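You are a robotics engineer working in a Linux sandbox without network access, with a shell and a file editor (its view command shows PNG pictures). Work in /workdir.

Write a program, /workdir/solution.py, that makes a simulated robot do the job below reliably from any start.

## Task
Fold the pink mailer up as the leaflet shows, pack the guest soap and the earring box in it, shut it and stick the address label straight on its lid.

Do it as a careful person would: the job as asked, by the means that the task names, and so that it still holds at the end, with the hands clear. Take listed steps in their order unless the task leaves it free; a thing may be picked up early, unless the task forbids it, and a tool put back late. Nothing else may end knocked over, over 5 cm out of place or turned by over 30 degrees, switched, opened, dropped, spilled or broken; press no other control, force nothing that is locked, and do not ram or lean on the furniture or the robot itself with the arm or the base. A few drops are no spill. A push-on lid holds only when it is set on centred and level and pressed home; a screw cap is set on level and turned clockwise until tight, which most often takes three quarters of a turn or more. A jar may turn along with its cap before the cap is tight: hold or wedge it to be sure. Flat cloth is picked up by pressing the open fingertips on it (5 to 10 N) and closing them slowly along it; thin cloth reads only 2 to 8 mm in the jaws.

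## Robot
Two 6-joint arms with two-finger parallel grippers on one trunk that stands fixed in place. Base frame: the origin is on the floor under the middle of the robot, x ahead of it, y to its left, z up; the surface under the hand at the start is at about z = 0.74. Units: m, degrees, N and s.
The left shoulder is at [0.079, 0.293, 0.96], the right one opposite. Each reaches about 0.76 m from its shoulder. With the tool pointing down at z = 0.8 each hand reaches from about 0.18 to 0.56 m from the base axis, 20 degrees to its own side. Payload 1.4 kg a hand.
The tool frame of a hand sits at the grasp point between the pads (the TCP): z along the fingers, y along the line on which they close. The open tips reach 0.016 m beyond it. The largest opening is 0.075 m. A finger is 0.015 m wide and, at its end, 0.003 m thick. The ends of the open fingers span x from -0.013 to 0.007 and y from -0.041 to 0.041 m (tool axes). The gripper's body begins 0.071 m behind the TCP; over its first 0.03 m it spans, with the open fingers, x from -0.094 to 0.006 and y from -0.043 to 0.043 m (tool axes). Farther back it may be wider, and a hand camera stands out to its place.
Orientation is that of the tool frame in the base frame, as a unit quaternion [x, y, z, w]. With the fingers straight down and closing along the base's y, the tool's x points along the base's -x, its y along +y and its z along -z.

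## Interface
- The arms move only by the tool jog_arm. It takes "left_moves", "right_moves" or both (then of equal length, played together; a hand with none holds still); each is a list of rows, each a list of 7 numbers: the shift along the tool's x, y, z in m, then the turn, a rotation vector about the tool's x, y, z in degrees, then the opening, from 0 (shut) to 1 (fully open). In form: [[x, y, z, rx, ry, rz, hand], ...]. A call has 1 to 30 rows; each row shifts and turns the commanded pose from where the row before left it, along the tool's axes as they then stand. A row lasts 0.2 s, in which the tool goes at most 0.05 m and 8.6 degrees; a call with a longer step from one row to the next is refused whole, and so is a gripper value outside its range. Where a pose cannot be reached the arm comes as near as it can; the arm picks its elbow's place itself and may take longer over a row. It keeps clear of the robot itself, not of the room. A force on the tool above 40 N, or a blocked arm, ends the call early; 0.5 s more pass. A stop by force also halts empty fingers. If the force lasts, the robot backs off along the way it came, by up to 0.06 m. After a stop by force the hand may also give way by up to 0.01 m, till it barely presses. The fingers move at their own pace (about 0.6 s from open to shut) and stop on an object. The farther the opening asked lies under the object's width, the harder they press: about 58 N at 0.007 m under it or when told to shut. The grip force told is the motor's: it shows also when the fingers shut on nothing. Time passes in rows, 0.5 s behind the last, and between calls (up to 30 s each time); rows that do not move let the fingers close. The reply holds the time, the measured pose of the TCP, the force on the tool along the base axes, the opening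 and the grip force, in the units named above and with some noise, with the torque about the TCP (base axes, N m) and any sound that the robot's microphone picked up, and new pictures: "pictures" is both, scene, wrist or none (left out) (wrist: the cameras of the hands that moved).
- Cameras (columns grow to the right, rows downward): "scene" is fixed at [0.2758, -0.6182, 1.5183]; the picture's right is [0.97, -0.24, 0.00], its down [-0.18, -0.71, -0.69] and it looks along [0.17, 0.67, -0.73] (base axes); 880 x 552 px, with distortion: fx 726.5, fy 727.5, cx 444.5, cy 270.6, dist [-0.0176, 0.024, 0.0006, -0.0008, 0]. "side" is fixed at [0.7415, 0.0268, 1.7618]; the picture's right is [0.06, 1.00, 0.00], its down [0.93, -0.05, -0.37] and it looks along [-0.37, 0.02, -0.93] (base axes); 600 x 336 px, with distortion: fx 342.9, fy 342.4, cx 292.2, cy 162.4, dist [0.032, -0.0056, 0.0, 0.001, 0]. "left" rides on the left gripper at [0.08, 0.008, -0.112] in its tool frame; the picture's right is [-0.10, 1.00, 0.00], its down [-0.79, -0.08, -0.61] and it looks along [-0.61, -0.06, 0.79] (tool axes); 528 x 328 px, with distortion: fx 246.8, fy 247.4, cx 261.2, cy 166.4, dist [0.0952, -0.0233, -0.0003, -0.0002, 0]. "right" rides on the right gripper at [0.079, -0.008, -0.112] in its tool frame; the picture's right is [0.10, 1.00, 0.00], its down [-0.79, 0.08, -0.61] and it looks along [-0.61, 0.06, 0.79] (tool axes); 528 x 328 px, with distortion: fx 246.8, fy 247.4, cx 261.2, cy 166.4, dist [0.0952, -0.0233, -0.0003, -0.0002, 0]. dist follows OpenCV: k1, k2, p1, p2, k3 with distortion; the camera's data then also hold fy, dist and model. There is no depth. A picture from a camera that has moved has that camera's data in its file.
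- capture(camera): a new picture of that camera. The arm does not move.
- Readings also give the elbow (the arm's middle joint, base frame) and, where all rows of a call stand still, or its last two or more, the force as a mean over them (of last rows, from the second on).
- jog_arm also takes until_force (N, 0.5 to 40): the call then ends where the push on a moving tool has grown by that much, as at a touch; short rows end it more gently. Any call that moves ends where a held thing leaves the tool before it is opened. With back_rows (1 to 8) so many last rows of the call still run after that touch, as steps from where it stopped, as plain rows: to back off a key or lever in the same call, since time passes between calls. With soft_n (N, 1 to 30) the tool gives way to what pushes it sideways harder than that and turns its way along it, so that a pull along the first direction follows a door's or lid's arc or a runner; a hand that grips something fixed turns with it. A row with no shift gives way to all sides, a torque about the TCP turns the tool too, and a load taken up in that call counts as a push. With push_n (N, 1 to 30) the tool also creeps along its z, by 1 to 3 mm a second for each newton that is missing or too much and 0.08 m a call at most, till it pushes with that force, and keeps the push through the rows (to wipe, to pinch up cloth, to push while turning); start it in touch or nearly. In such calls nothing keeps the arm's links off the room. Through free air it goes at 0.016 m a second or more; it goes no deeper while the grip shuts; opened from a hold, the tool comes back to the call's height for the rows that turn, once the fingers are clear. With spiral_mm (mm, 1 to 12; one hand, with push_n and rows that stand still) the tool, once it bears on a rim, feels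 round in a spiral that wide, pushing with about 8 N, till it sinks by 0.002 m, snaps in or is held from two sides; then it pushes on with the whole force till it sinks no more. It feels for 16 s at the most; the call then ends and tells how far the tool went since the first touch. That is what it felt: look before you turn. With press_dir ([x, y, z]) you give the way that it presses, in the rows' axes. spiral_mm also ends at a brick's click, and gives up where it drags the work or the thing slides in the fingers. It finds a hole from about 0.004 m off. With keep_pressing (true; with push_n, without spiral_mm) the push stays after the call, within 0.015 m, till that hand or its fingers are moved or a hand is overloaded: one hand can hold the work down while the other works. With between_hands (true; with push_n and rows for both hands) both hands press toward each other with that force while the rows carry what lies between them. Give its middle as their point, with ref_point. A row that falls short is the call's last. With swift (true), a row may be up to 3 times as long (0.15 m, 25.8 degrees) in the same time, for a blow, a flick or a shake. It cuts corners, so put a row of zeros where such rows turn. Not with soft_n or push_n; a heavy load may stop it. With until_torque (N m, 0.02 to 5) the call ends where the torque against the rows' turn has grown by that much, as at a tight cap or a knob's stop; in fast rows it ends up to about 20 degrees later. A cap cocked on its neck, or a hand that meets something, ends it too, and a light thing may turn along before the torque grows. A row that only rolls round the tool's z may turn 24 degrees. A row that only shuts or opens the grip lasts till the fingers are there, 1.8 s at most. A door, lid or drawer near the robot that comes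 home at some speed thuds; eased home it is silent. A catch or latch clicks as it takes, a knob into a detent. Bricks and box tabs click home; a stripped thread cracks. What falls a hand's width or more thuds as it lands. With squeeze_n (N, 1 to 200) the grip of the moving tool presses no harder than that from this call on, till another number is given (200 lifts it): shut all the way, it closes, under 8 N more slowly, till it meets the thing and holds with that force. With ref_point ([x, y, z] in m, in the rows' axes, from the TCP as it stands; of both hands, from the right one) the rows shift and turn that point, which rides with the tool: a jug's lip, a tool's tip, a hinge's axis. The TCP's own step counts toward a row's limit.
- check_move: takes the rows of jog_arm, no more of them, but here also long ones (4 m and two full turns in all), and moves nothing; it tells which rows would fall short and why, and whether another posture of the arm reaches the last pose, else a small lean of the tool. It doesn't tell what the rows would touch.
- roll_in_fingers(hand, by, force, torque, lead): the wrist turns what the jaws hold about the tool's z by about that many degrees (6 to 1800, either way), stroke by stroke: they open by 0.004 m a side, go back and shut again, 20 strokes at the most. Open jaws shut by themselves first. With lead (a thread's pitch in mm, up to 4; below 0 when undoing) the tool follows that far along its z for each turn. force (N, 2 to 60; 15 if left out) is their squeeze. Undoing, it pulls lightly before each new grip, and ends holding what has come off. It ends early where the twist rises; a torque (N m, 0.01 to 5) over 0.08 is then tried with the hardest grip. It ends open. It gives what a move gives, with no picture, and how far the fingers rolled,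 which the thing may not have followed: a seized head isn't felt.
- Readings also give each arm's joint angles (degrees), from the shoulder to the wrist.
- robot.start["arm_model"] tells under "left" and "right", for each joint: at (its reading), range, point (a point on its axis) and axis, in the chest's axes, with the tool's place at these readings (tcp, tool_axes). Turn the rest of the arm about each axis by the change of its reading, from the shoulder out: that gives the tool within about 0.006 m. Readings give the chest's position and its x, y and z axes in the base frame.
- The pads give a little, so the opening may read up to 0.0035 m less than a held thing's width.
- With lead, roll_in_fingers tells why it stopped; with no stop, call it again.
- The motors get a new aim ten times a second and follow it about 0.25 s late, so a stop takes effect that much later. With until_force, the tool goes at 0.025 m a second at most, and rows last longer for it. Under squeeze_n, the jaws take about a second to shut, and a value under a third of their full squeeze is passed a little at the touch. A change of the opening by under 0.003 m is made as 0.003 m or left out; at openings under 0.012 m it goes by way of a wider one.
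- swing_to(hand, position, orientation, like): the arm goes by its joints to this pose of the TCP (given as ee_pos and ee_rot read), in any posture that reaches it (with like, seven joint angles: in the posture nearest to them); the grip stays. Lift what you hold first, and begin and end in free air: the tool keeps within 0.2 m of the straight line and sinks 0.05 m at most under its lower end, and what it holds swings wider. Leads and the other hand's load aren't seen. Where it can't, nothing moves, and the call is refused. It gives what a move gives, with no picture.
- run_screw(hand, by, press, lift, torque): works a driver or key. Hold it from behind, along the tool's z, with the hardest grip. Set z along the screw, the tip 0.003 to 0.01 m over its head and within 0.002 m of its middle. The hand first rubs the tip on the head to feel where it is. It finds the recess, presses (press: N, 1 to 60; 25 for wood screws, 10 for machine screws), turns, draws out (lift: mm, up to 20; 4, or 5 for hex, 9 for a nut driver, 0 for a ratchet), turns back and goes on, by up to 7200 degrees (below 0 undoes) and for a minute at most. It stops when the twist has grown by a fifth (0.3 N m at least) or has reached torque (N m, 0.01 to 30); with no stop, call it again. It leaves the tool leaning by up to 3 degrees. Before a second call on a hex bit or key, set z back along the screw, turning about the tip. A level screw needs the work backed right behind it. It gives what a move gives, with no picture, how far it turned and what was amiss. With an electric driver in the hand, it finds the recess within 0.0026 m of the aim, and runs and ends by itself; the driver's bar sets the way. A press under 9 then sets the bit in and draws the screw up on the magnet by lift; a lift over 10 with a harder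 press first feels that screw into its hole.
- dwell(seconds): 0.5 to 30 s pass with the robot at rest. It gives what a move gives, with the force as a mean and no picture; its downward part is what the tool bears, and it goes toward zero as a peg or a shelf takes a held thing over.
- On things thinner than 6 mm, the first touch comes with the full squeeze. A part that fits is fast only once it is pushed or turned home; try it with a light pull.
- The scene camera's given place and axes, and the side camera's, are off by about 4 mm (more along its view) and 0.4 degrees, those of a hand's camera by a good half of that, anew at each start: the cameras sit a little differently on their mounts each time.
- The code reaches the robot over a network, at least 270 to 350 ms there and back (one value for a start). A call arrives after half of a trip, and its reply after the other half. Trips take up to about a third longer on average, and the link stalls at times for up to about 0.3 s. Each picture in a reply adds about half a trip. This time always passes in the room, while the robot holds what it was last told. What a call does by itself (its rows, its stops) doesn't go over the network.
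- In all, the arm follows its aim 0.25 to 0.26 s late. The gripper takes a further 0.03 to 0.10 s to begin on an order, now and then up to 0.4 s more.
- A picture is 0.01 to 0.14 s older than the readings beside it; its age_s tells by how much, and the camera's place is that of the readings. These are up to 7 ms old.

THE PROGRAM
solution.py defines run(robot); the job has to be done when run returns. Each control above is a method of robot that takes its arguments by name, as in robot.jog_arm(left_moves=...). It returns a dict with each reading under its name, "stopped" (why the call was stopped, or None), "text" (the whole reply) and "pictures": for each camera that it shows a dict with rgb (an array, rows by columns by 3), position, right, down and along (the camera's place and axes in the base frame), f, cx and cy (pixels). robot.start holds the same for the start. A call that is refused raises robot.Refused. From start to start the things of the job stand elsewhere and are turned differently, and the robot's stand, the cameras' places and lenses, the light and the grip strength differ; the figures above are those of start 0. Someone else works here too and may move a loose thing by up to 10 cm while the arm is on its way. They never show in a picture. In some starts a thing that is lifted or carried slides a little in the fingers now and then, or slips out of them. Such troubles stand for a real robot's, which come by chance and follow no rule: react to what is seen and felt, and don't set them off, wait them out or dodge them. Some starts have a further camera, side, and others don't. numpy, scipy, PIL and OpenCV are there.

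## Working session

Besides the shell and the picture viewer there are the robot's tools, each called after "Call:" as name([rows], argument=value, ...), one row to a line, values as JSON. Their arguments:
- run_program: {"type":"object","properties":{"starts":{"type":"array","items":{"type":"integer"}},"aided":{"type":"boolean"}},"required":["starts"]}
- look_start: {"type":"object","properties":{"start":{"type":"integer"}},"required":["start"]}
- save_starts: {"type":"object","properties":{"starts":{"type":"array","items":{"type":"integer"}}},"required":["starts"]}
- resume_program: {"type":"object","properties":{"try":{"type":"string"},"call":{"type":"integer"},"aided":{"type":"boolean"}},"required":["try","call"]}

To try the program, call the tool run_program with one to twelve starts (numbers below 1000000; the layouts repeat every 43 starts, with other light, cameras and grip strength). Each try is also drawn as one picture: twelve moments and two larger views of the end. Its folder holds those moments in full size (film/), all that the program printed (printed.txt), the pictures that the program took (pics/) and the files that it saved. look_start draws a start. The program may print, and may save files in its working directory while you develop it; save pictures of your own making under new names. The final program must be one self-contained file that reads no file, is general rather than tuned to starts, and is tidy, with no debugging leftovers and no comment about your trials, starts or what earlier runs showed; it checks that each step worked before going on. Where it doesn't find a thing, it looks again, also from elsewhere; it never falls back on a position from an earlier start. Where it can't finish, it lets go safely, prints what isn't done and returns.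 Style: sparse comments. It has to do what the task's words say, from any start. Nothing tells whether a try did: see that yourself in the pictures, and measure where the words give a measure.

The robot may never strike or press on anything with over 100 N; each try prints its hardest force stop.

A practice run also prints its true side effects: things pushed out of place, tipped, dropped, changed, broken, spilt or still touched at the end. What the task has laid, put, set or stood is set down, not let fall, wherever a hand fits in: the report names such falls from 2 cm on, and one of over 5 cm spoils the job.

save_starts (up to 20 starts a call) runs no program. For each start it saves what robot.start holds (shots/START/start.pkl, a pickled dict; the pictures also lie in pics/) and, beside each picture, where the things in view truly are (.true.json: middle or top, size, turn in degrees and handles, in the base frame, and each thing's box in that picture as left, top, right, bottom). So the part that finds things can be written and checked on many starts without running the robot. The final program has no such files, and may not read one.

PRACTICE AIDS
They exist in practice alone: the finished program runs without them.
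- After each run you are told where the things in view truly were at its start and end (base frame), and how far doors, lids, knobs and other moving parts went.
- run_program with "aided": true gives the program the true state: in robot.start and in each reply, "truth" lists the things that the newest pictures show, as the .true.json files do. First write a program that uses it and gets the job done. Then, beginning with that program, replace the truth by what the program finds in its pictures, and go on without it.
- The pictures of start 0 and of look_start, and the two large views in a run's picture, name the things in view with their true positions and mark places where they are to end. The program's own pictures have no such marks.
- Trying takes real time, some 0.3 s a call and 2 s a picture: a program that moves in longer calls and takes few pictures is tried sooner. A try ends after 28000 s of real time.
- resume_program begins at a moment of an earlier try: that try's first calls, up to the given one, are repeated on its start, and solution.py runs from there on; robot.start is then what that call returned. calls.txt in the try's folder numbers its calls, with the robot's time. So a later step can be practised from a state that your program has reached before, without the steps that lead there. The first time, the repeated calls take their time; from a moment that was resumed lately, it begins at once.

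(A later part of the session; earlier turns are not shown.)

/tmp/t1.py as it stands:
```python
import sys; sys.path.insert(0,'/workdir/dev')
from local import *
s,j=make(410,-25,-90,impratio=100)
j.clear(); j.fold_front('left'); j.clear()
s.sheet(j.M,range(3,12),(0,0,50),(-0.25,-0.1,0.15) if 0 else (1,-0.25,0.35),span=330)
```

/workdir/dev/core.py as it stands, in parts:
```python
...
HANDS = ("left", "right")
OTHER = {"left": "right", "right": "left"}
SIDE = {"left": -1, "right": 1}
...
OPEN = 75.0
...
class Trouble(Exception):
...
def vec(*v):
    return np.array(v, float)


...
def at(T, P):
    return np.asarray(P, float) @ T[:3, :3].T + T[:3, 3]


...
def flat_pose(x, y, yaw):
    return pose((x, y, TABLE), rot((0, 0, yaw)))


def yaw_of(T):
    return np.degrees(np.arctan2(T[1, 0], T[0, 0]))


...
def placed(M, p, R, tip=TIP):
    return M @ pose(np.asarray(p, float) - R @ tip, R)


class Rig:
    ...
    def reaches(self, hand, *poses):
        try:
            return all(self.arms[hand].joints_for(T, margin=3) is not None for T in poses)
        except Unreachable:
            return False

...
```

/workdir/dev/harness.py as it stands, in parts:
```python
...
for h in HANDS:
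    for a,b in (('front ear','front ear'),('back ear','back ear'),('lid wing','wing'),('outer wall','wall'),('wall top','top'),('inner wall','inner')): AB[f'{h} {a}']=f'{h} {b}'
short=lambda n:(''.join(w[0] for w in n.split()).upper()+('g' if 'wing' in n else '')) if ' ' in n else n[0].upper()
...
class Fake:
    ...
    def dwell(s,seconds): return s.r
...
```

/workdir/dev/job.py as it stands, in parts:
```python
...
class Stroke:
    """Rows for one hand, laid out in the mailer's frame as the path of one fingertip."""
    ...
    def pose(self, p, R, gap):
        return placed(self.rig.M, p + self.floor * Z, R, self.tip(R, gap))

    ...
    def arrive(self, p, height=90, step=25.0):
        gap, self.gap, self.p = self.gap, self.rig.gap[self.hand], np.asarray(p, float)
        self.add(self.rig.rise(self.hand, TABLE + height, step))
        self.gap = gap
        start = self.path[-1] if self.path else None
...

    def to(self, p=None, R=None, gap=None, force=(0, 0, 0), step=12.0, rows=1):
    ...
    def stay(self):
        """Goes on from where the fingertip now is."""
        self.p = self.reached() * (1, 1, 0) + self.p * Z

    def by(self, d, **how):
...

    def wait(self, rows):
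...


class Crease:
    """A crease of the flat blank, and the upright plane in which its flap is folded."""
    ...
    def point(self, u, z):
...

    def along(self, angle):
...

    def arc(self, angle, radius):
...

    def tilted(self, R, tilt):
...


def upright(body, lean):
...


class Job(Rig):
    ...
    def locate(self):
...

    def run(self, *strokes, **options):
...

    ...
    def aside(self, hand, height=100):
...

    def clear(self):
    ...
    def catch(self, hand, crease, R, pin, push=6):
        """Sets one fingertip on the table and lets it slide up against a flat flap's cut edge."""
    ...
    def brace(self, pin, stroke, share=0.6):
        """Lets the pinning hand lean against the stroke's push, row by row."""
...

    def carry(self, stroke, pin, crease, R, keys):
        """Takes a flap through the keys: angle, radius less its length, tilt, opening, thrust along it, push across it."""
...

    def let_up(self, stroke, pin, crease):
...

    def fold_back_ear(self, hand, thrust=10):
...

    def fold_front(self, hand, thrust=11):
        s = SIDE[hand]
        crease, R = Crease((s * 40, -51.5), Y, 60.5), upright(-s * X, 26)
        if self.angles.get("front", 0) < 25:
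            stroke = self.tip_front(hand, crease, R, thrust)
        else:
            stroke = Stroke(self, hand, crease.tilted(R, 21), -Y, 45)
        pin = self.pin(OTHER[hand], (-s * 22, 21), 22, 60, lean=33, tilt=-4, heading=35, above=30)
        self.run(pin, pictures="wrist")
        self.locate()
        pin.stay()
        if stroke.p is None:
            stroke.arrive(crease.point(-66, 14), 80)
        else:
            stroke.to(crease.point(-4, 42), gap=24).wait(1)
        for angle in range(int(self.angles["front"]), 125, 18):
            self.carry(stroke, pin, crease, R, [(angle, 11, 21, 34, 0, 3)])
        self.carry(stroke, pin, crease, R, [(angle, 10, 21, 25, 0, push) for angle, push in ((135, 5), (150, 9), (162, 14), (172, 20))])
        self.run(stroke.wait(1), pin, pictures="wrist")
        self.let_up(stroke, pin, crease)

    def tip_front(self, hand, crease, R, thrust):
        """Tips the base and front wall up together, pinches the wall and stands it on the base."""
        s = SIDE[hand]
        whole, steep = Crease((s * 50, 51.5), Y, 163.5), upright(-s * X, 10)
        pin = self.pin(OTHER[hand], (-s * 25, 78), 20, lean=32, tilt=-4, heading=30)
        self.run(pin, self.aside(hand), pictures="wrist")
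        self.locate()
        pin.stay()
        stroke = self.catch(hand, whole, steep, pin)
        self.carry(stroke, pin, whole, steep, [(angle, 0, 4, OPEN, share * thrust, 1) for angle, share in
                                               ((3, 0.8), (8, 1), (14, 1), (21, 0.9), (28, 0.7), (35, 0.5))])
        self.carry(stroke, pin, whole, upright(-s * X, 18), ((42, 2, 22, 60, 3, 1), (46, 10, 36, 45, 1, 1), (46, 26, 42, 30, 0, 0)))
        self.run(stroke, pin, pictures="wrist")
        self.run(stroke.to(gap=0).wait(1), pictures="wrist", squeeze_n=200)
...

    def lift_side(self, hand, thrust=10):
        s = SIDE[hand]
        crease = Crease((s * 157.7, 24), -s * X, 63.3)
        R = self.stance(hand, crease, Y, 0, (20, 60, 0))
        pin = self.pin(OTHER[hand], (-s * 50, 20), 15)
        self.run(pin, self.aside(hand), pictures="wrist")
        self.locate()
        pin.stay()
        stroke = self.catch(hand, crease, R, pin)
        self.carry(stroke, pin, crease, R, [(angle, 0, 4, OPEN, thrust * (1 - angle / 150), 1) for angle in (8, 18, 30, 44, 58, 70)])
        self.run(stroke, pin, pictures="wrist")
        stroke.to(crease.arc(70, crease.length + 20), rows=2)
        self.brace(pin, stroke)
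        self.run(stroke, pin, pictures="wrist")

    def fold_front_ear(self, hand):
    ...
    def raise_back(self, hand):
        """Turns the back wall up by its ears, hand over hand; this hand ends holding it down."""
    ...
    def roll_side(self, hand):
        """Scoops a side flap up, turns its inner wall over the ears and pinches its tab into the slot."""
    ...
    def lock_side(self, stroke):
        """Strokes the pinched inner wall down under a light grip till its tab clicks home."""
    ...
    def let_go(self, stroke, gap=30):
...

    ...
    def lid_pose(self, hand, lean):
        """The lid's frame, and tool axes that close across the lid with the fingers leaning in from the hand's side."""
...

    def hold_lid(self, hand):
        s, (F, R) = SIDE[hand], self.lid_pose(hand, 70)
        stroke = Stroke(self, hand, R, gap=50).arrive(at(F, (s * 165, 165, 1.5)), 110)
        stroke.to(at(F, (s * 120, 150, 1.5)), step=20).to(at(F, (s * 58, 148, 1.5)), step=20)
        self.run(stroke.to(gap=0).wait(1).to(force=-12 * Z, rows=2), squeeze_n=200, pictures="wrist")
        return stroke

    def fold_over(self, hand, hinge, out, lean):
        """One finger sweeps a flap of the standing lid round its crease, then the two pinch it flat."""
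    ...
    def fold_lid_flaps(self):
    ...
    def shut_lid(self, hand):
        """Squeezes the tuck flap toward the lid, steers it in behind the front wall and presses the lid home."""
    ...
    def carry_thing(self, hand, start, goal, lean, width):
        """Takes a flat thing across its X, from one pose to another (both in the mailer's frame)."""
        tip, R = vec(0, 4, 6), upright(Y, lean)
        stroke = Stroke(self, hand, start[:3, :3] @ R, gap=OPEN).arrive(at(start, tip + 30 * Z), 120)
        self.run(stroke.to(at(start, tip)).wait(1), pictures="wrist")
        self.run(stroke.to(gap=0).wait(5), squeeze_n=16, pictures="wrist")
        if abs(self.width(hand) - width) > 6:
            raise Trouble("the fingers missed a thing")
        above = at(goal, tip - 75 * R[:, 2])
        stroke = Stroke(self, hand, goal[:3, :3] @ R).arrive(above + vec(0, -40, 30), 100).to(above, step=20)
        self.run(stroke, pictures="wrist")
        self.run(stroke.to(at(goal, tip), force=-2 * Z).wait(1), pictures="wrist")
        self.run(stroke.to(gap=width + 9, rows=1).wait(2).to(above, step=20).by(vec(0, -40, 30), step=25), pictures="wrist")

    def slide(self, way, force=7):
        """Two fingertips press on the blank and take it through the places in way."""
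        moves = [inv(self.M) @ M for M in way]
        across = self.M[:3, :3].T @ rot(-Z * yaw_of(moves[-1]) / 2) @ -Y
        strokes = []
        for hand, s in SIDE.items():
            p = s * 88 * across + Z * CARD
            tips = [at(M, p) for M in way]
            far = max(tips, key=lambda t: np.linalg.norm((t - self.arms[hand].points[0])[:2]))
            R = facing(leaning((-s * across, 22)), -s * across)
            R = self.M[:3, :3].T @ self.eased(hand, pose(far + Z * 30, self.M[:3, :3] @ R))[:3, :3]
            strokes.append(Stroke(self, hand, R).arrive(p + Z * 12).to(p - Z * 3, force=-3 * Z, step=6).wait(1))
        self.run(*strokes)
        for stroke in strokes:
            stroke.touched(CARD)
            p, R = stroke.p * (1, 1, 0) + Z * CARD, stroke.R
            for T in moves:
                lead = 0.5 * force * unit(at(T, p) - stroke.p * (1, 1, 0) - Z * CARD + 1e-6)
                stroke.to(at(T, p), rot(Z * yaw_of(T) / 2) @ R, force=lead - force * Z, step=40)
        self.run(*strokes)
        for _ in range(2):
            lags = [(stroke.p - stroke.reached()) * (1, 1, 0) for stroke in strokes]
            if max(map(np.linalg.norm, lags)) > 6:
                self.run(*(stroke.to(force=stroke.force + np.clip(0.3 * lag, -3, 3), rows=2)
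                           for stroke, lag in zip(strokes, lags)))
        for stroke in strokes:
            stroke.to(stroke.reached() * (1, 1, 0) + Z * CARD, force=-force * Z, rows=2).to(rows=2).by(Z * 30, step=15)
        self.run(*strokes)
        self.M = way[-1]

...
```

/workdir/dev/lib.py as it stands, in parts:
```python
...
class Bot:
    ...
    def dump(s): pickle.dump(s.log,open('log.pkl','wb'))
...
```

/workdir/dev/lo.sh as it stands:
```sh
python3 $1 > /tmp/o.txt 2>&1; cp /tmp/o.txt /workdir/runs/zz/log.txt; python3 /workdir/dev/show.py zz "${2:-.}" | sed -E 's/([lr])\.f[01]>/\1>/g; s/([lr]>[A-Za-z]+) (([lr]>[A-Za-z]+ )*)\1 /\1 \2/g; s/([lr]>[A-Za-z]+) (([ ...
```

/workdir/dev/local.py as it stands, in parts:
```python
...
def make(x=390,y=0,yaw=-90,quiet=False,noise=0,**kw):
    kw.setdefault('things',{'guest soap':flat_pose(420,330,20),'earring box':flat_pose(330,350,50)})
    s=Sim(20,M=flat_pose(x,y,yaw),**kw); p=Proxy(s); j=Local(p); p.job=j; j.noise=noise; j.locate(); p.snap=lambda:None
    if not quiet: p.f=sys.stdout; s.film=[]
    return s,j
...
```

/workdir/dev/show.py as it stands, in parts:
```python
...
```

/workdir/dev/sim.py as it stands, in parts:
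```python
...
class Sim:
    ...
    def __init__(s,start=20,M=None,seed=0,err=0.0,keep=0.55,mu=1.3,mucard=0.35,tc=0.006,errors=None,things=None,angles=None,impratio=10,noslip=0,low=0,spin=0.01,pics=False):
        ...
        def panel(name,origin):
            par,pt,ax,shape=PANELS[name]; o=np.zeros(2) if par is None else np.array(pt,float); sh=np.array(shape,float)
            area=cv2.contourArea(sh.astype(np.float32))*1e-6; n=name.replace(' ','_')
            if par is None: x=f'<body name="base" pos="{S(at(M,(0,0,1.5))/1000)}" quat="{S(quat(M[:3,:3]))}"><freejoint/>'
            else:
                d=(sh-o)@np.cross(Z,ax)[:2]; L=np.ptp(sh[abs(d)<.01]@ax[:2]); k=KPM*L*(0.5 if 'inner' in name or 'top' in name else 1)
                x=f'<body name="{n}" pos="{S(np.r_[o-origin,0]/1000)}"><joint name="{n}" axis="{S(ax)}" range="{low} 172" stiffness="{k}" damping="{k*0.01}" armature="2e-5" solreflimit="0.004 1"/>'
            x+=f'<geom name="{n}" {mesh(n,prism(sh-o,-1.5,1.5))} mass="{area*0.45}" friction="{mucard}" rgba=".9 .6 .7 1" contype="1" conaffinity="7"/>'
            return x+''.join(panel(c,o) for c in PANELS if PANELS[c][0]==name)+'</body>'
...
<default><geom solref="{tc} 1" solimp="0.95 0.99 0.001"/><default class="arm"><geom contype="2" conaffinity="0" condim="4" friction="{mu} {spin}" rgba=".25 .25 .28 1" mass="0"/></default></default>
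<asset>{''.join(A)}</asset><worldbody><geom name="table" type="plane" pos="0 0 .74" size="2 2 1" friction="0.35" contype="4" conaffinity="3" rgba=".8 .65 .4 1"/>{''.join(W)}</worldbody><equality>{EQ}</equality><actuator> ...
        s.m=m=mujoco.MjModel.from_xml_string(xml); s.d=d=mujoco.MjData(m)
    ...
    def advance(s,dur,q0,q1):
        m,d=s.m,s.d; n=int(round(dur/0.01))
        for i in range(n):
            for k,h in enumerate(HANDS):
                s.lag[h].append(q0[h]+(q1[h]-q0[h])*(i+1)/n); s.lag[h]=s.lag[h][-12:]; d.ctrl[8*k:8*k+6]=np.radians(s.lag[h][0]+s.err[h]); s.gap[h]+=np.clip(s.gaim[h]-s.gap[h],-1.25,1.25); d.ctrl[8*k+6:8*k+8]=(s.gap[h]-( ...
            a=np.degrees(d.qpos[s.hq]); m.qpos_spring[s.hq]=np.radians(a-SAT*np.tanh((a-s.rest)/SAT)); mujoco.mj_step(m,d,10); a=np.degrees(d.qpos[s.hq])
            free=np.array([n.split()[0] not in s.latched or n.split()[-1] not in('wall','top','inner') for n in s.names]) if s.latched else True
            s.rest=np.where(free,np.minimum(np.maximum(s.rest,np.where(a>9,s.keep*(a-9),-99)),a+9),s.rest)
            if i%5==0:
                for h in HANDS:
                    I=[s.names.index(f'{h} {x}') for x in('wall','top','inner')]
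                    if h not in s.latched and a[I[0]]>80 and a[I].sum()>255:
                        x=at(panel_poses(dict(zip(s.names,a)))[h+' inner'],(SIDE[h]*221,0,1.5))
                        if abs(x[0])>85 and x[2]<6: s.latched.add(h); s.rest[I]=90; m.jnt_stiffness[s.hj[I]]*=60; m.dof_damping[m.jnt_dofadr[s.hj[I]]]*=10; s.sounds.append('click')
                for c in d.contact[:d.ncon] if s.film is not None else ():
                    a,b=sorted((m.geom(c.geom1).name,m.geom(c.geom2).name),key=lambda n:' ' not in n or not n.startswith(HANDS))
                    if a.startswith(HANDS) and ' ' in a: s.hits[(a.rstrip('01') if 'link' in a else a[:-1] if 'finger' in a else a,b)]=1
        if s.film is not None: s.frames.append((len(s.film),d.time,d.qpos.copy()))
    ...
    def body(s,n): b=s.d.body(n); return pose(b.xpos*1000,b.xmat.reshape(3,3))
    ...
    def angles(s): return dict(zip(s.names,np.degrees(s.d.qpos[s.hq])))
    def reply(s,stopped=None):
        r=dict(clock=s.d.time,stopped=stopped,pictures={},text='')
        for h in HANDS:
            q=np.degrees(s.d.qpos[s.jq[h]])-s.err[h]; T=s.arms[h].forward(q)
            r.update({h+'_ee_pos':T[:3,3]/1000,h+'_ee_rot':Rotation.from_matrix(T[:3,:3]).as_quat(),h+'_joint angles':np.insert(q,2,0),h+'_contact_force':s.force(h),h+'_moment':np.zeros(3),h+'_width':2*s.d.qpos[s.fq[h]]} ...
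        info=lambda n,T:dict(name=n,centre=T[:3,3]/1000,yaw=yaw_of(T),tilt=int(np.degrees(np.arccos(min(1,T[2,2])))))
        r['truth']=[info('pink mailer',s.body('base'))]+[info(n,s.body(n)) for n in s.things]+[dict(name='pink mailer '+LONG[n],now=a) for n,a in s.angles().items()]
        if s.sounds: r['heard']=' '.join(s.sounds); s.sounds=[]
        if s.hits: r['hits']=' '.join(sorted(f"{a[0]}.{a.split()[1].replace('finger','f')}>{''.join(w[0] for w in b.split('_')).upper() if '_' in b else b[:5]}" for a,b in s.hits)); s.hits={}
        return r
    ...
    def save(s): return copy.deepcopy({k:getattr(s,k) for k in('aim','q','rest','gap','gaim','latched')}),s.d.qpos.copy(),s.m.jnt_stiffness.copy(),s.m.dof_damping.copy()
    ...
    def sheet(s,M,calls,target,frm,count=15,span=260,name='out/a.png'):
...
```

```bash
cd /workdir; python - <<'E'
s=open('dev/job.py').read()
a=s.index('    def fold_front(self'); b=s.index('    def lift_side(')
s=s[:a]+'''    def fold_front(self, hand, thrust=11):
        """Tips the base and front wall up together to get a finger under the wall, then folds the wall right over."""
        s = SIDE[hand]
        crease, R = Crease((s * 40, -51.5), Y, 60.5), upright(-s * X, 26)
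        on_base = lambda: self.pin(OTHER[hand], (-s * 22, 21), 22, 50, lean=33, tilt=-4, heading=35, above=26)
        raised = self.angles["front"] > 25
        pin = on_base() if raised else self.pin(OTHER[hand], (-s * 25, 78), 20, lean=32, tilt=-4, heading=30)
        self.run(pin, self.aside(hand), pictures="wrist")
        self.locate()
        pin.stay()
        if raised or self.angles["back"] > 14:
            stroke = Stroke(self, hand, crease.tilted(R, 22), -Y, OPEN).arrive(crease.point(-74, 30), 110)
        else:
            whole, steep = Crease((s * 50, 51.5), Y, 163.5), upright(-s * X, 10)
            stroke = self.catch(hand, whole, steep, pin)
            self.carry(stroke, pin, whole, steep, [
                (angle, 0, tilt, OPEN, share * thrust, 1) for angle, tilt, share in
                ((3, 4, 0.8), (8, 4, 1), (14, 4, 1), (21, 4, 0.85), (28, 6, 0.65), (36, 10, 0.45), (45, 15, 0.35))])
            self.run(stroke, pin, pictures="wrist")
            stroke.to(whole.arc(42, 180), step=20).to(whole.arc(25, 182), step=25)
        stroke.to(crease.point(-72, 12), crease.tilted(R, 24), step=20).to(crease.point(-52, 10))
        self.carry(stroke, pin, crease, R, [(angle, 11, 30, OPEN, 0, 1) for angle in (26, 42, 58)])
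        self.run(stroke, pin, pictures="wrist")
        if not raised:
            pin = on_base()
            self.run(pin, stroke.to(force=3 * crease.along(148)), pictures="wrist")
            self.locate()
            pin.stay()
        self.carry(stroke, pin, crease, R, [(angle, 10, 21, gap, 0, push) for angle, gap, push in (
            (76, 55, 3), (94, 35, 3), (114, 25, 3), (134, 25, 5), (150, 25, 9), (162, 25, 14), (172, 25, 20))])
        self.run(stroke.wait(1), pin, pictures="wrist")
        self.let_up(stroke, pin, crease)

'''+s[b:]
open('dev/job.py','w').write(s)
E
time sh dev/lo.sh /tmp/t1.py; SAT=60 sh dev/lo.sh /tmp/t1.py
```

```text
== zz
1 3s clear:176 M(-0,-0,-0) 
2 6s fold_front:252 r[23 80 6] F[0 0 20] w-2 M(-0,-0,-0)  r>back 
3 10s catch:198 l[-47 -82 4] F[-1 0 13] w75 M(-0,0,0)  l>table r>back 
4 14s fold_front:263 l[-49 -29 124] F[-1 -2 0] w75 r[24 81 6] F[0 2 22] w-2 M(-1,14,-1,t41)  l>front l>table r>back B=42 F=5
5 19s fold_front:267 l[-33 -57 58] F[0 -6 2] w75 r[24 81 6] F[0 1 21] w-2 M(-1,4,-1,t20)  l>front r>back B=21 F=1
6 22s fold_front:270 l[-38 -44 64] F[1 -2 -4] w75 r[17 21 6] F[0 -1 22] w-2 M(0,17,-4)  l>front r>back r>base B=17 F=45
7 25s fold_front:275 l[-54 -55 4] F[-10 -20 63] w26 r[20 33 6] F[3 5 26] w-2 M(3,33,-14)  l>front l>table r>base FORCE 67 NEAR (30, 'finger', 'body', 6) F=0
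8 28s let_up:222 l[-32 -68 89] F[0 0 0] w25 r[20 34 6] F[3 4 26] w-2 M(3,34,-14)  l>front l>table r>base FORCE 55 NEAR (28, 'finger', 'body', 1) F=11
9 31s clear:176 M(11,23,-15,t17)  r>base 
== zz
1 3s clear:176 M(-0,-0,-0) 
2 6s fold_front:252 r[23 80 6] F[0 0 20] w-2 M(-0,-0,-0)  r>back 
3 10s catch:198 l[-47 -82 4] F[-1 0 13] w75 M(-0,0,0)  l>table r>back 
4 14s fold_front:263 l[-44 -21 127] F[0 0 0] w75 r[24 81 6] F[0 2 21] w-2 M(-1,1,-1,t13)  l>front l>table r>back B=14
5 19s fold_front:267 l[-34 -60 55] F[0 -6 2] w75 r[24 81 6] F[0 1 20] w-2 M(-1,3,-1,t18)  l>front r>back B=19 F=2
6 22s fold_front:270 l[-33 -40 68] F[0 0 0] w75 r[20 24 6] F[0 0 24] w-2 M(4,22,-5)  l>front r>back r>base B=14 F=12
7 25s fold_front:275 l[-50 0 9] F[-4 -7 26] w25 r[16 4 5] F[1 2 24] w-2 M(0,-0,-0)  l>base r>base NEAR (28, 'finger', 'body', 6) 
8 28s let_up:222 l[-32 -68 89] F[0 0 0] w25 r[16 4 6] F[0 0 23] w-2 M(0,0,-0)  l>base r>base NEAR (26, 'finger', 'body', 1) 
9 31s clear:176 M(8,2,-1,t13)  r>base 
real	0m8.965s
user	0m9.050s
sys	0m0.070s
```

```bash
cd /workdir; python - <<'E'
s=open('dev/job.py').read()
a=s.index("        stroke.to(crease.point(-72, 12), crease.tilted(R, 24)"); b=s.index("        self.run(stroke.wait(1), pin, pictures=\"wrist\")\n        self.let_up(stroke, pin, crease)\n\n    def lift_side")
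s=s[:a]+'''        stroke.to(crease.point(-72, 9), crease.tilted(R, 28), step=20).to(crease.point(-47, 9))
        self.brace(pin, stroke)
        self.run(stroke, pin, pictures="wrist")
        if not raised:
            pin = on_base()
            self.run(pin, pictures="wrist")
            self.locate()
            pin.stay()
        self.carry(stroke, pin, crease, R, (
            (22, 10, 28, OPEN, 0, 1), (38, 12, 28, OPEN, 0, 2), (56, 14, 28, 65, 0, 3), (76, 14, 24, 50, 0, 3),
            (94, 13, 21, 38, 0, 3), (114, 12, 21, 28, 0, 3)))
        self.run(stroke, pin, pictures="wrist")
        self.locate()
        pin.stay()
        self.carry(stroke, pin, crease, R, [(angle, 10, 21, 25, 0, push) for angle, push in ((134, 5), (150, 9), (162, 14), (172, 20))])
'''+s[b:]
s=s.replace("self.pin(OTHER[hand], (-s * 22, 21), 22, 50, lean=33, tilt=-4, heading=35, above=26)","self.pin(OTHER[hand], (-s * 30, 21), 22, 50, lean=33, tilt=-4, heading=35, above=26)")
open('dev/job.py','w').write(s)
E
sh dev/lo.sh /tmp/t1.py; SAT=60 sh dev/lo.sh /tmp/t1.py
```

```text
== zz
1 3s clear:176 M(-0,-0,-0) 
2 6s fold_front:252 r[23 80 6] F[0 0 20] w-2 M(-0,-0,-0)  r>back 
3 10s catch:198 l[-47 -82 4] F[-1 0 13] w75 M(-0,0,0)  l>table r>back 
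4 14s fold_front:263 l[-49 -29 124] F[-1 -2 0] w75 r[24 81 6] F[0 2 22] w-2 M(-1,14,-1,t41)  l>front l>table r>back B=42 F=5
5 19s fold_front:267 l[-36 -65 31] F[0 0 0] w75 r[24 81 6] F[0 0 22] w-2 M(-1,3,-1,t17)  l>front r>back B=17 F=-0
6 22s fold_front:270 r[28 24 6] F[0 0 23] w-2 M(2,-1,-1)  l>front r>back r>base F=18
7 24s fold_front:276 l[-36 -24 52] F[-2 -4 4] w28 r[25 25 6] F[0 2 25] w-2 M(-0,1,-0)  l>front r>base F=110
8 27s fold_front:280 l[-36 5 15] F[-3 -6 27] w25 r[25 25 5] F[0 2 23] w-2 M(-0,0,-0)  l>front r>base F=172
9 29s let_up:222 l[-32 -69 89] F[0 0 0] w25 r[25 25 6] F[0 1 24] w-2 M(-0,0,-0)  l>front r>base F=90
10 33s clear:176 M(7,2,-1,t17)  r>base 
== zz
1 3s clear:176 M(-0,-0,-0) 
2 6s fold_front:252 r[23 80 6] F[0 0 20] w-2 M(-0,-0,-0)  r>back 
3 10s catch:198 l[-47 -82 4] F[-1 0 13] w75 M(-0,0,0)  l>table r>back 
4 14s fold_front:263 l[-44 -21 127] F[0 0 0] w75 r[24 81 6] F[0 2 21] w-2 M(-1,1,-1,t13)  l>front l>table r>back B=14
5 19s fold_front:267 l[-36 -65 31] F[0 0 0] w75 r[24 81 6] F[0 0 22] w-2 M(-1,1,-1,t13)  r>back 
6 22s fold_front:270 r[28 24 6] F[0 0 22] w-2 M(2,-1,-1,t1)  l>front r>back r>base F=15
7 24s fold_front:276 l[-56 -58 33] F[-6 -12 2] w29 r[26 40 6] F[1 5 25] w-2 M(-2,20,-9)  l>front r>base F=37
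8 27s fold_front:280 l[-60 -56 4] F[-10 -19 64] w26 r[30 50 6] F[4 6 27] w-2 M(1,32,-12)  l>front l>table r>base FORCE 69 F=0
9 29s let_up:222 l[-32 -68 90] F[0 0 0] w25 r[30 50 6] F[3 4 27] w-2 M(1,32,-12)  l>front l>table r>base FORCE 57 F=9
10 33s clear:176 l[-195 -69 142] F[0 0 0] w75 M(8,23,-12,t13)  r>base 
```

```bash
cd /workdir; python - <<'E'
s=open('dev/job.py').read()
s=s.replace("""(22, 10, 28, OPEN, 0, 1), (38, 12, 28, OPEN, 0, 2), (56, 14, 28, 65, 0, 3), (76, 14, 24, 50, 0, 3),
            (94, 13, 21, 38, 0, 3), (114, 12, 21, 28, 0, 3)))
        self.run(stroke, pin, pictures="wrist")
        self.locate()
        pin.stay()
""","""(22, 10, 28, OPEN, 0, 2), (38, 12, 28, OPEN, 0, 4), (56, 14, 28, 65, 0, 5), (76, 14, 24, 50, 0, 6),
            (94, 13, 21, 38, 0, 6), (112, 13, 21, 30, 0, 6)))
        self.run(stroke, pin, pictures="wrist")
        self.locate()
        if self.angles["front"] < 75:
            raise Trouble("the front wall did not come up")
        pin.stay()
""").replace("((134, 5), (150, 9), (162, 14), (172, 20))","((134, 7), (150, 10), (162, 14), (172, 20))")
open('dev/job.py','w').write(s)
E
cat > /tmp/t2.py <<'E'
import sys; sys.path.insert(0,'/workdir/dev')
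from local import *
s,j=make(410,-25,-90,impratio=100)
j.clear()
for h in HANDS: j.lift_side(h)
for h in HANDS[::-1]: j.fold_back_ear(h)
j.fold_front('left')
for h in HANDS: j.fold_front_ear(h)
j.clear()
hold=j.raise_back('right'); j.locate()
st=j.roll_side('left'); print(j.lock_side(st))
j.let_go(hold); j.run(j.aside('right'))
j.locate(); st2=j.roll_side('right'); print(j.lock_side(st2))
j.let_go(st,20); j.let_go(st2,20); j.clear()
pickle.dump((s.save(),j.aim),open('/tmp/box.pkl','wb'))
E
time sh dev/lo.sh /tmp/t2.py | sed -E 's/ F\[[^]]*\]//g; s/ w-?[0-9]+//g' | cut -c1-200
```

```text
== zz
1 3s clear:176 M(-0,-0,-0) 
2 6s lift_side:290 r[48 18 5] M(0,-0,0)  r>base 
3 10s catch:198 l[-191 24 3] M(-0,0,0)  l>table r>base 
4 13s lift_side:295 l[-141 24 63] r[48 18 5] M(0,0,-0)  l>LI l>table r>base LI=60 LT=14
5 15s lift_side:298 l[-147 25 81] r[48 18 5] M(-0,0,-0)  l>LI r>base LI=28 LT=5
6 20s lift_side:290 l[-48 18 5] M(2,-4,-0)  l>base r>base 
7 24s catch:198 r[188 24 3] M(0,0,-0)  l>base r>table 
8 27s lift_side:295 l[-50 22 5] r[143 24 61] M(-0,0,0)  l>base r>RI r>table RI=62 RT=9
9 29s lift_side:298 l[-50 22 5] r[147 25 81] M(-0,0,0)  l>base r>RI RI=29 RT=4
10 33s fold_back_ear:229 l[-44 80 6] M(-4,-5,0)  l>back l>base 
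11 36s catch:198 r[107 76 3] M(0,-0,-0)  l>back r>table 
12 40s fold_back_ear:240 l[-40 85 6] r[79 76 53] M(-0,-0,-0)  l>back r>RBE r>table NEAR (29, 'body', 'finger', 9) RBE=83
13 42s fold_back_ear:242 l[-40 85 6] r[34 76 14] M(-0,-0,-0)  l>back r>RBE RBE=173
14 44s let_up:222 l[-40 85 6] r[102 79 74] M(-0,-0,-0)  l>back r>RBE RBE=90
15 49s fold_back_ear:229 r[44 80 6] M(-8,-11,0)  l>back r>RBE r>back 
16 53s catch:198 l[-107 76 3] M(-0,0,0)  l>table r>RBE r>back 
17 57s fold_back_ear:240 l[-79 76 53] r[53 90 6] M(0,0,0)  l>LBE l>table r>RBE r>back LBE=83
18 59s fold_back_ear:242 l[-35 76 14] r[53 90 6] M(0,0,0)  l>LBE r>RBE r>back LBE=173
19 61s let_up:222 l[-103 79 74] r[53 90 6] M(0,0,0)  l>LBE r>RBE r>back LBE=90
20 66s fold_front:252 r[23 81 6] M(6,-9,-1)  r>RBE r>back 
21 69s catch:198 l[-46 -83 3] M(-0,0,-0)  l>table r>back 
22 74s fold_front:263 l[-48 -30 124] r[16 90 6] M(-1,14,-1,t41)  l>front l>table r>back B=42 F=5
23 78s fold_front:267 l[-36 -66 30] r[16 90 6] M(-1,2,-1,t17)  l>front r>back NEAR (29, 'fore', 'trunk', 11) B=17 F=-0
24 82s fold_front:270 r[28 24 6] M(2,-1,-1)  l>front r>back r>base F=20
25 84s fold_front:276 l[-38 -21 52] r[25 26 6] M(-1,1,-1)  l>front r>base F=111
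26 86s fold_front:282 l[-37 5 15] r[25 25 5] M(-0,0,-0)  l>front r>base F=173
27 89s let_up:222 l[-32 -69 89] r[25 25 6] M(-0,0,-0)  l>front r>base F=90
28 94s fold_front_ear:302 r[44 16 6] M(7,3,-0)  r>base r.palm>front 
29 101s fold_front_ear:312 l[-65 -47 28] M(1,2,-1)  l>LFE l>front r>base LFE=173
30 102s fold_front_ear:312 l[-65 -47 28] M(1,2,-1)  l>LFE l>front r>base 
31 105s fold_front_ear:315 l[-111 -45 83] M(1,2,-1)  l>LFE l>front r>base LFE=90
32 109s fold_front_ear:302 l[-45 18 6] M(5,-4,-1)  l>base l>LFE r>base NEAR (7, 'body', 'body', 3) 
33 115s fold_front_ear:312 r[63 -48 28] M(0,1,1)  l>base r>front r>RFE RFE=173
34 116s fold_front_ear:312 r[63 -48 28] M(0,1,0)  l>base r>front r>RFE 
35 120s fold_front_ear:315 r[111 -45 84] M(0,1,0)  l>base r>front r>RFE RFE=90
36 124s clear:176 M(-5,-6,-0,t17)  l>base l>LFE 
37 127s take_back_ear:323 l[-89 83 33] M(0,-0,-1,t17)  l>LBE 
38 134s raise_back:336 l[-90 45 45] M(-1,-16,-1,t1)  l>LBE B=41
39 135s raise_back:336 l[-89 45 47] M(-0,-17,-1,t1)  l>LBE 
40 139s take_back_ear:323 r[89 52 49] M(-0,-2,0,t1)  l>LBE r>RBE B=37
41 141s raise_back:339 l[-86 13 76] M(-1,-9,0,t4)  l>LBE r>RBE B=31
42 146s raise_back:341 r[90 25 40] M(2,-20,2)  r>RBE B=65 RBE=92
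43 150s roll_side:349 l[-237 1 9] M(0,0,-0)  r>RBE 
44 155s roll_side:353 l[-78 4 55] M(5,0,1)  l>LI r>RBE LI=45 LT=58 LW=69
45 159s roll_side:356 l[-74 6 20] M(4,3,-0)  l>LW l>LI r>RBE LI=102 LT=51 LW=88
46 161s roll_side:357 l[-89 4 18] M(2,2,-0)  l>LT l>LW l>LI r>RBE LI=131 LT=49 LW=90
47 163s lock_side:368 l[-89 4 17] M(1,2,-0)  l>LT l>LW l>LI r>RBE LI=129 LT=51
48 165s lock_side:368 l[-89 3 17] M(1,1,0)  l>LW l>LI r>RBE LI=125 LT=55
49 167s lock_side:368 l[-90 3 16] M(1,1,0)  l>LW l>LI r>RBE LI=121 LT=59
50 168s lock_side:368 l[-90 -4 11] M(-0,-0,0) !! heard: click  l>LW l>LI r>RBE LI=90 LT=90
51 170s lock_side:371 l[-91 -4 11] M(-1,-1,1)  l>LW l>LI r>RBE 
True
52 173s let_go:376 r[87 -18 100] M(0,-4,-0)  l>LW l>LI r>RBE RBE=90
53 175s M(-0,-4,-0)  l>LW l>LI B=63
54 179s roll_side:349 r[237 2 9] M(-0,-0,0)  l>LW l>LI 
55 184s roll_side:353 r[79 2 54] M(-3,-1,0)  l>LW l>LI r>RI RI=43 RT=43 RW=88
56 188s roll_side:356 r[77 5 19] M(-2,-1,0)  l>LW l>LI r>RI r>RW RBE=88 RI=98 RT=55
57 190s roll_side:357 r[89 4 17] M(-2,-1,0)  l>LW l>LI r>RI r>RT r>RW RBE=90 RI=130 RT=49 RW=90
58 192s lock_side:368 r[89 4 17] M(-1,-2,0)  l>LW l>LI r>RI r>RT r>RW RI=125 RT=55
59 194s lock_side:368 r[89 2 16] M(-1,-2,-0)  l>LW l>LI r>RI r>RW RI=122 RT=58
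60 196s lock_side:368 r[90 -2 14] M(-1,-3,-0) !! heard: click  l>LW l>LI r>RI r>RW RI=90 RT=90
61 197s lock_side:371 r[90 -1 14] M(-1,-3,-1)  l>LW l>LI r>RI r>RW 
True
62 200s let_go:376 l[-98 -45 74] M(-2,-5,0)  l>LW l>LI r>RI r>RW 
63 202s let_go:376 r[98 -43 76] M(3,1,1)  r>RI r>RW 
64 205s clear:176 M(-3,11,5) 
real	0m48.726s
user	0m48.425s
sys	0m0.070s
```

```bash
cd /workdir; cat > /tmp/t3.py <<'E'
import sys; sys.path.insert(0,'/workdir/dev')
from local import *
A={'front':88,'back':float(os.environ.get('B',90))}
for h in HANDS: A.update({f'{h} {n}':90 for n in('front ear','back ear','wall','top','inner')})
s,j=make(410,-25,-90,impratio=100,angles=A)
s.m.jnt_stiffness[s.hj[s.names.index('back')]]*=5
j.clear()
for n,w,x in (('guest soap',45,-36),('earring box',50,28)):
    I=inv(j.M)@s.body(n); goal=pose((x,4,CARD))
    for a in range(0,360,90):
        if n=='guest soap' and a%180==0: continue
        T=pose(I[:3,3]*(1,1,0),rot(Z*(yaw_of(I)+a)))
        if j.reaches('left',*[placed(j.M@T,(0,4,z),upright(Y,30)) for z in (6,120)]): break
    print(a,yaw_of(T)); j.carry_thing('left',T,goal,30,w)
j.clear(); n0=j.robot.n
j.fold_lid_flaps(); j.clear(); n1=j.robot.n
j.shut_lid('left'); j.clear()
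s.sheet(j.M,range(n1+1,j.robot.n),(0,0,90),(1,-0.15,0.2),span=330)
E
time sh dev/lo.sh /tmp/t3.py | sed -E 's/ w-2//g' | cut -c1-200
```

```text
== zz
1 3s clear:176 M(-2,2,1) B=90 F=88 LBE=90 LFE=90 LI=90 LT=90 LW=90 RBE=90 RFE=90 RI=90 RT=90 RW=90
270 18.605935999545927
2 7s carry_thing:458 l[-353 23 9] F[0 0 0] w75 M(-5,3,2) 
3 10s carry_thing:459 l[-353 24 9] F[0 0 1] w45 M(-9,5,3) soap(-351,17,9,108,t0)  l>guest 
4 14s carry_thing:464 l[-39 -27 77] F[0 0 -1] w44 M(-14,8,5) soap(-39,-33,76,91,t0)  l>guest 
5 17s carry_thing:465 l[-36 16 19] F[-4 -5 18] w45 M(-9,24,8) soap(-36,6,24,91,t24)  l>guest F=85
6 20s carry_thing:466 l[-33 -64 106] F[0 0 0] w54 M(-12,27,10) soap(-38,10,12,94,t0)  l>guest l>front F=88
180 -41.39406224013087
7 25s carry_thing:458 l[-369 -68 9] F[0 0 0] w75 M(-17,31,13) soap(-43,13,12,97,t0) 
8 28s carry_thing:459 l[-369 -68 9] F[0 0 0] w49 M(-20,33,15) soap(-45,14,12,99,t0) box(-373,-73,9,139,t0)  l>earri 
9 32s carry_thing:464 l[26 -26 77] F[0 0 0] w49 M(-26,37,18) soap(-50,16,12,103,t0) box(26,-33,77,-179,t0)  l>earri 
10 35s carry_thing:465 l[28 13 15] F[-1 -1 6] w52 M(-27,74,22) soap(-49,51,12,106,t0) box(28,5,27,-170,t43)  l>earri 
11 38s carry_thing:466 l[31 -64 106] F[0 0 0] w59 M(-31,76,24) soap(-53,52,12,108,t0) box(26,8,9,-164,t0)  l>earri 
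12 41s clear:176 M(-34,78,25) soap(-55,53,12,110,t0) 
13 46s hold_lid:390 l[-57 51 103] F[-4 0 10] w2 M(-2,-1,-0) soap(-30,-13,12,85,t0)  l>LW l>lid l.palm>LW 
Traceback (most recent call last):
  File "/tmp/t3.py", line 16, in <module>
    j.fold_lid_flaps(); j.clear(); n1=j.robot.n
    ~~~~~~~~~~~~~~~~^^
  File "/workdir/dev/job.py", line 413, in fold_lid_flaps
    self.leave(*self.fold_over("right", (25, 212.1), Y, 25))
                ~~~~~~~~~~~~~~^^^^^^^^^^^^^^^^^^^^^^^^^^^^^
  File "/workdir/dev/job.py", line 397, in fold_over
    stroke = Stroke(self, hand, R, F[:3, 2]).arrive(spot(80, -18), 110)
  File "/workdir/dev/job.py", line 36, in arrive
    return self.add(self.rig.cross(self.hand, self.pose(p, self.R, gap), TABLE + height, step, start))
                    ~~~~~~~~~~~~~~^^^^^^^^^^^^^^^^^^^^^^^^^^^^^^^^^^^^^^^^^^^^^^^^^^^^^^^^^^^^^^^^^^^
  File "/workdir/dev/core.py", line 592, in cross
    return path if np.allclose(above, T) else path + self.route(hand, [T], step, start=path[-1])
                                                     ~~~~~~~~~~^^^^^^^^^^^^^^^^^^^^^^^^^^^^^^^^^
  File "/workdir/dev/core.py", line 561, in route
    return self.line(hand, [self.command(hand, T) for T in poses], step, turn, start)
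                            ~~~~~~~~~~~~^^^^^^^^^
  File "/workdir/dev/core.py", line 484, in command
    q = arm.joints_for(T, self.joints(hand))
  File "/workdir/dev/core.py", line 320, in joints_for
    q = self.solve(T, near) - self.error
        ~~~~~~~~~~^^^^^^^^^
  File "/workdir/dev/core.py", line 316, in solve
    raise Unreachable("a pose is out of reach")
core.Unreachable: a pose is out of reach
real	0m10.003s
user	0m10.135s
sys	0m0.044s
```

```bash
cd /workdir; cat > /tmp/t4.py <<'E'
import sys; sys.path.insert(0,'/workdir/dev')
from local import *
s,j=make(410,-25,-90,quiet=True)
for x0 in (390,410,440):
  j.M=flat_pose(x0,-25,-90)
  for B in (90,80,65):
    j.angles={'back':B}; out=[]
    for lean in (25,35,45,55,65,75):
        F,R=j.lid_pose('right',lean); ok=''
        for a,b in((70,-18),(34,-18),(3,14),(-33,0)):
            ok+='+' if j.reaches('right',placed(j.M,at(F,(25,212+a,b)),R)) else '.'
        ok+='|'
        for h in HANDS:
            F,R=j.lid_pose(h,lean)
            for a,b in((80,-18),(-33,0)): ok+='+' if j.reaches(h,placed(j.M,at(F,(SIDE[h]*(82+a),148,b)),R)) else '.'
        out.append(f'{lean}:{ok}')
    print(x0,B,*out)
E
python /tmp/t4.py
```

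```text
390 90 25:++++|++++ 35:++++|++++ 45:++++|++++ 55:++++|++++ 65:++++|++++ 75:++++|++.+
390 80 25:..++|++++ 35:..++|++++ 45:.+++|++++ 55:++++|++++ 65:++++|++++ 75:++++|++++
390 65 25:....|.... 35:....|.... 45:....|.+.+ 55:...+|.+.+ 65:..++|.+.+ 75:.+++|++.+
410 90 25:.+++|++++ 35:++++|++++ 45:++++|++++ 55:++++|++++ 65:++++|++++ 75:++++|++.+
410 80 25:...+|++++ 35:..++|++++ 45:..++|++++ 55:++++|++++ 65:++++|++++ 75:++++|++.+
410 65 25:....|.... 35:....|.... 45:....|.... 55:....|.+.+ 65:..++|.+.+ 75:..++|.+.+
440 90 25:..++|++++ 35:.+++|++++ 45:++++|++++ 55:++++|++++ 65:++++|++++ 75:++++|++++
440 80 25:....|...+ 35:...+|++++ 45:..++|++++ 55:..++|++++ 65:.+++|++++ 75:++++|++.+
440 65 25:....|.... 35:....|.... 45:....|.... 55:....|.... 65:....|.+.. 75:..++|.+.+
```

```bash
cd /workdir; python - <<'E'
s=open('dev/job.py').read()
s=s.replace('self.fold_over("right", (25, 212.1), Y, 25)','self.fold_over("right", (25, 212.1), Y, 55)').replace("arrive(spot(80, -18), 110)","arrive(spot(72, -18), 110)")
a=s.index("        above = at(goal, tip - 75"); b=s.index("    def slide(self")
s=s[:a]+'''        above = at(goal, tip + 72 * Z)
        stroke = Stroke(self, hand, goal[:3, :3] @ R).arrive(above - 50 * Y + 15 * Z, 100).to(above, step=20)
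        self.run(stroke.wait(1), pictures="wrist")
        self.run(stroke.to(at(goal, tip), force=-2 * Z).wait(1), pictures="wrist")
        stroke.to(gap=width + 9, rows=1).wait(2).to(above - 10 * Y, step=20).by(vec(0, -50, 30), step=25)
        self.run(stroke, pictures="wrist")

'''+s[b:]
open('dev/job.py','w').write(s)
s=open('dev/sim.py').read()
s=s.replace("m.jnt_stiffness[s.hj[I]]*=60; m.dof_damping[m.jnt_dofadr[s.hj[I]]]*=10;","m.jnt_stiffness[s.hj[I]]*=20; m.dof_damping[m.jnt_dofadr[s.hj[I]]]*=40; m.dof_armature[m.jnt_dofadr[s.hj[I]]]=3e-4;")
open('dev/sim.py','w').write(s)
E
sed -i "s/goal=pose((x,4,CARD))/goal=pose((x,2,CARD))/; s/T,goal,30,w/T,goal,32,w/" /tmp/t3.py;  time sh dev/lo.sh /tmp/t3.py | sed -E 's/ w-2//g; s/ (soap|box)\([^)]*\)//g' | cut -c1-200
```

```text
== zz
1 3s clear:176 M(-2,2,1) B=90 F=88 LBE=90 LFE=90 LI=90 LT=90 LW=90 RBE=90 RFE=90 RI=90 RT=90 RW=90
270 18.604764641262932
2 7s carry_thing:458 l[-353 23 9] F[0 0 0] w75 M(-5,4,2) 
3 10s carry_thing:459 l[-353 23 9] F[0 0 1] w45 M(-8,6,4)  l>guest 
4 14s carry_thing:464 l[-39 9 84] F[0 0 -1] w44 M(24,4,5)  l>guest 
5 17s carry_thing:465 l[-32 12 18] F[2 -3 10] w45 M(15,4,6,t5)  l>LI l>guest 
6 20s carry_thing:467 l[-33 -49 113] F[0 0 0] w54 M(2,4,7)  l>LI l>guest l>base 
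180 -41.39523359841387
7 25s carry_thing:458 l[-369 -68 9] F[0 0 0] w75 M(-5,13,13) 
8 28s carry_thing:459 l[-369 -68 9] F[0 0 1] w49 M(-10,18,17)  l>earri 
9 33s carry_thing:464 l[26 10 85] F[0 0 0] w49 M(-18,28,22)  l>earri 
10 35s carry_thing:465 l[32 16 19] F[-3 0 7] w51 M(-8,15,19,t4)  l>earri l>front F=84
11 39s carry_thing:467 l[31 -49 113] F[0 0 0] w59 M(-3,12,18)  l>earri l>front F=88
12 41s clear:176 M(-6,14,20) 
13 47s hold_lid:390 l[-57 51 103] F[1 0 12] w2 M(-2,-1,-0)  l>LW l>lid l.palm>LW 
Traceback (most recent call last):
  File "/tmp/t3.py", line 16, in <module>
    j.fold_lid_flaps(); j.clear(); n1=j.robot.n
    ~~~~~~~~~~~~~~~~^^
  File "/workdir/dev/job.py", line 413, in fold_lid_flaps
    self.leave(*self.fold_over("right", (25, 212.1), Y, 55))
                ~~~~~~~~~~~~~~^^^^^^^^^^^^^^^^^^^^^^^^^^^^^
  File "/workdir/dev/job.py", line 397, in fold_over
    stroke = Stroke(self, hand, R, F[:3, 2]).arrive(spot(72, -18), 110)
  File "/workdir/dev/job.py", line 36, in arrive
    return self.add(self.rig.cross(self.hand, self.pose(p, self.R, gap), TABLE + height, step, start))
                    ~~~~~~~~~~~~~~^^^^^^^^^^^^^^^^^^^^^^^^^^^^^^^^^^^^^^^^^^^^^^^^^^^^^^^^^^^^^^^^^^^
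  File "/workdir/dev/core.py", line 592, in cross
    return path if np.allclose(above, T) else path + self.route(hand, [T], step, start=path[-1])
                                                     ~~~~~~~~~~^^^^^^^^^^^^^^^^^^^^^^^^^^^^^^^^^
  File "/workdir/dev/core.py", line 561, in route
    return self.line(hand, [self.command(hand, T) for T in poses], step, turn, start)
                            ~~~~~~~~~~~~^^^^^^^^^
  File "/workdir/dev/core.py", line 484, in command
    q = arm.joints_for(T, self.joints(hand))
  File "/workdir/dev/core.py", line 320, in joints_for
    q = self.solve(T, near) - self.error
        ~~~~~~~~~~^^^^^^^^^
  File "/workdir/dev/core.py", line 316, in solve
    raise Unreachable("a pose is out of reach")
core.Unreachable: a pose is out of reach
real	0m10.750s
user	0m10.902s
sys	0m0.047s
```

```bash
cd /workdir; python - <<'E'
s=open('dev/sim.py').read()
s=s.replace("sh=np.array(shape,float)\n","sh=np.array(shape,float); sh[:,0]=np.clip(sh[:,0],-220,220)\n")
s=s.replace("<equality>","<contact><exclude body1=\"left_inner\" body2=\"base\"/><exclude body1=\"right_inner\" body2=\"base\"/></contact><equality>" if 0 else "<equality>")
s=s.replace("''.join(w[0] for w in b.split('_')).upper() if '_' in b else b[:5]","''.join(w[0] for w in b.split('_')).upper()+'g'*('wing' in b) if '_' in b else b[:5]")
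open('dev/sim.py','w').write(s)
s=open('dev/job.py').read()
s=s.replace("stroke.to(at(F, (s * 120, 150, 1.5)), step=20).to(at(F, (s * 58, 148, 1.5)), step=20)","stroke.to(at(F, (s * 120, 156, 1.5)), step=20).to(at(F, (s * 64, 154, 1.5)), step=20)")
open('dev/job.py','w').write(s)
E
sed -i "s/A={'front':88/A={'front':90/" /tmp/t3.py;  time sh dev/lo.sh /tmp/t3.py | sed -E 's/ w-2//g; s/ (soap|box)\([^)]*\)//g' | cut -c1-200 | grep -v '^ '
```

```text
== zz
1 3s clear:176 M(-3,2,1) B=90 F=90 LBE=90 LFE=90 LI=90 LT=90 LW=90 RBE=90 RFE=90 RI=90 RT=90 RW=90
270 18.584337902297587
2 7s carry_thing:458 l[-353 24 9] F[0 0 0] w75 M(-5,4,2) 
3 10s carry_thing:459 l[-353 24 9] F[0 0 1] w45 M(-8,6,4)  l>guest 
4 14s carry_thing:464 l[-39 9 84] F[0 0 -1] w44 M(18,5,5)  l>guest 
5 17s carry_thing:465 l[-33 12 17] F[2 -2 8] w45 M(13,6,6,t4)  l>LI l>guest 
6 20s carry_thing:467 l[-33 -49 113] F[0 0 0] w54 M(1,5,6)  l>LI l>guest 
180 -41.415660337379215
7 25s carry_thing:458 l[-369 -68 9] F[0 0 0] w75 M(-6,14,12) 
8 28s carry_thing:459 l[-369 -68 9] F[0 0 1] w49 M(-11,19,16)  l>earri 
9 33s carry_thing:464 l[26 10 85] F[0 0 0] w49 M(-20,28,22)  l>earri 
10 35s carry_thing:465 l[31 18 22] F[-4 -1 11] w52 M(-14,22,21,t10)  l>earri l>front F=84
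11 39s carry_thing:467 l[31 -49 113] F[0 0 0] w59 M(-6,10,17)  l>earri l>front l.palm>lid F=90
12 41s clear:176 M(-9,13,18) 
13 47s hold_lid:390 l[-63 50 109] F[1 0 12] w2 M(-4,-2,-0)  l>LWg l>lid 
Traceback (most recent call last):
core.Unreachable: a pose is out of reach
real	0m15.416s
user	0m15.568s
sys	0m0.039s
```

```bash
cd /workdir; cat > /tmp/t5.py <<'E'
import sys; sys.path.insert(0,'/workdir/dev')
from local import *
A={'front':90,'back':90}
for h in HANDS: A.update({f'{h} {n}':90 for n in('front ear','back ear','wall','top','inner')})
s,j=make(410,-25,-90,impratio=100,angles=A,quiet=True)
s.dwell(1)
for c in s.d.contact[:s.d.ncon]: print(s.m.geom(c.geom1).name,s.m.geom(c.geom2).name,round(c.dist*1000,3),end=' | ')
print(abs(s.d.qvel).round(2).max(),abs(s.d.qvel).argmax())
E
python /tmp/t5.py
```

```text
table base -0.118 | table base -0.014 | table base -0.006 | table guest soap -0.005 | table guest soap -0.005 | table guest soap -0.005 | table guest soap -0.005 | table earring box -0.005 | table earring box -0.005 | table earring box -0.005 | table earring box -0.005 | front left_top -0.0 | front left_top -0.0 | front left_top -0.0 | front left_top -0.0 | front right_top -0.0 | front right_top -0.0 | front right_top -0.0 | front right_top -0.0 | 0.03 4
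```

```bash
cd /workdir; sed -i "s/sh\[:,0\]=np.clip(sh\[:,0\],-220,220)/sh[:,0]=np.clip(sh[:,0],-220,220); sh[:,1]*=.985 if 'top' in name else 1/" dev/sim.py;  time sh dev/lo.sh /tmp/t3.py | sed -E 's/ w-2//g; s/ (soap|box)\([^)]*\)//g' | cut -c1-200 | grep -v '^ '
```

```text
== zz
1 3s clear:176 M(-3,2,1) B=90 F=90 LBE=90 LFE=90 LI=90 LT=90 LW=90 RBE=90 RFE=90 RI=90 RT=90 RW=90
270 18.58992923744805
2 7s carry_thing:458 l[-353 24 9] F[0 0 0] w75 M(-5,3,2) 
3 10s carry_thing:459 l[-353 24 9] F[0 0 1] w45 M(-8,6,4)  l>guest 
4 14s carry_thing:464 l[-39 9 84] F[0 0 -1] w44 M(28,3,5)  l>guest 
5 17s carry_thing:465 l[13 59 71] F[6 -23 65] w46 M(76,55,7)  l>LT l>guest FORCE 81 LT=92
6 20s carry_thing:467 l[-33 -49 113] F[0 0 0] w54 M(67,41,12)  l>LT l>guest FORCE 66 LT=90
180 -41.41006900222875
7 25s carry_thing:458 l[-369 -68 9] F[0 0 0] w75 M(59,49,18) 
8 28s carry_thing:459 l[-369 -68 9] F[0 0 0] w49 M(53,54,22)  l>earri 
9 33s carry_thing:464 l[26 10 85] F[0 0 0] w49 M(43,62,29)  l>earri 
10 35s carry_thing:465 l[51 46 63] F[-10 -14 48] w50 M(65,95,33)  l>earri l>front FORCE 55 
11 39s carry_thing:467 l[31 -49 113] F[0 0 0] w59 M(42,81,32)  l>earri l>front l.palm>lid FORCE 50 
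12 41s clear:176 M(37,83,35) 
13 47s hold_lid:390 l[-61 51 112] F[2 0 12] w2 M(-8,-0,-1)  l>LWg l>lid 
Traceback (most recent call last):
core.Unreachable: a place is out of reach
real	0m8.498s
user	0m8.635s
sys	0m0.066s
```

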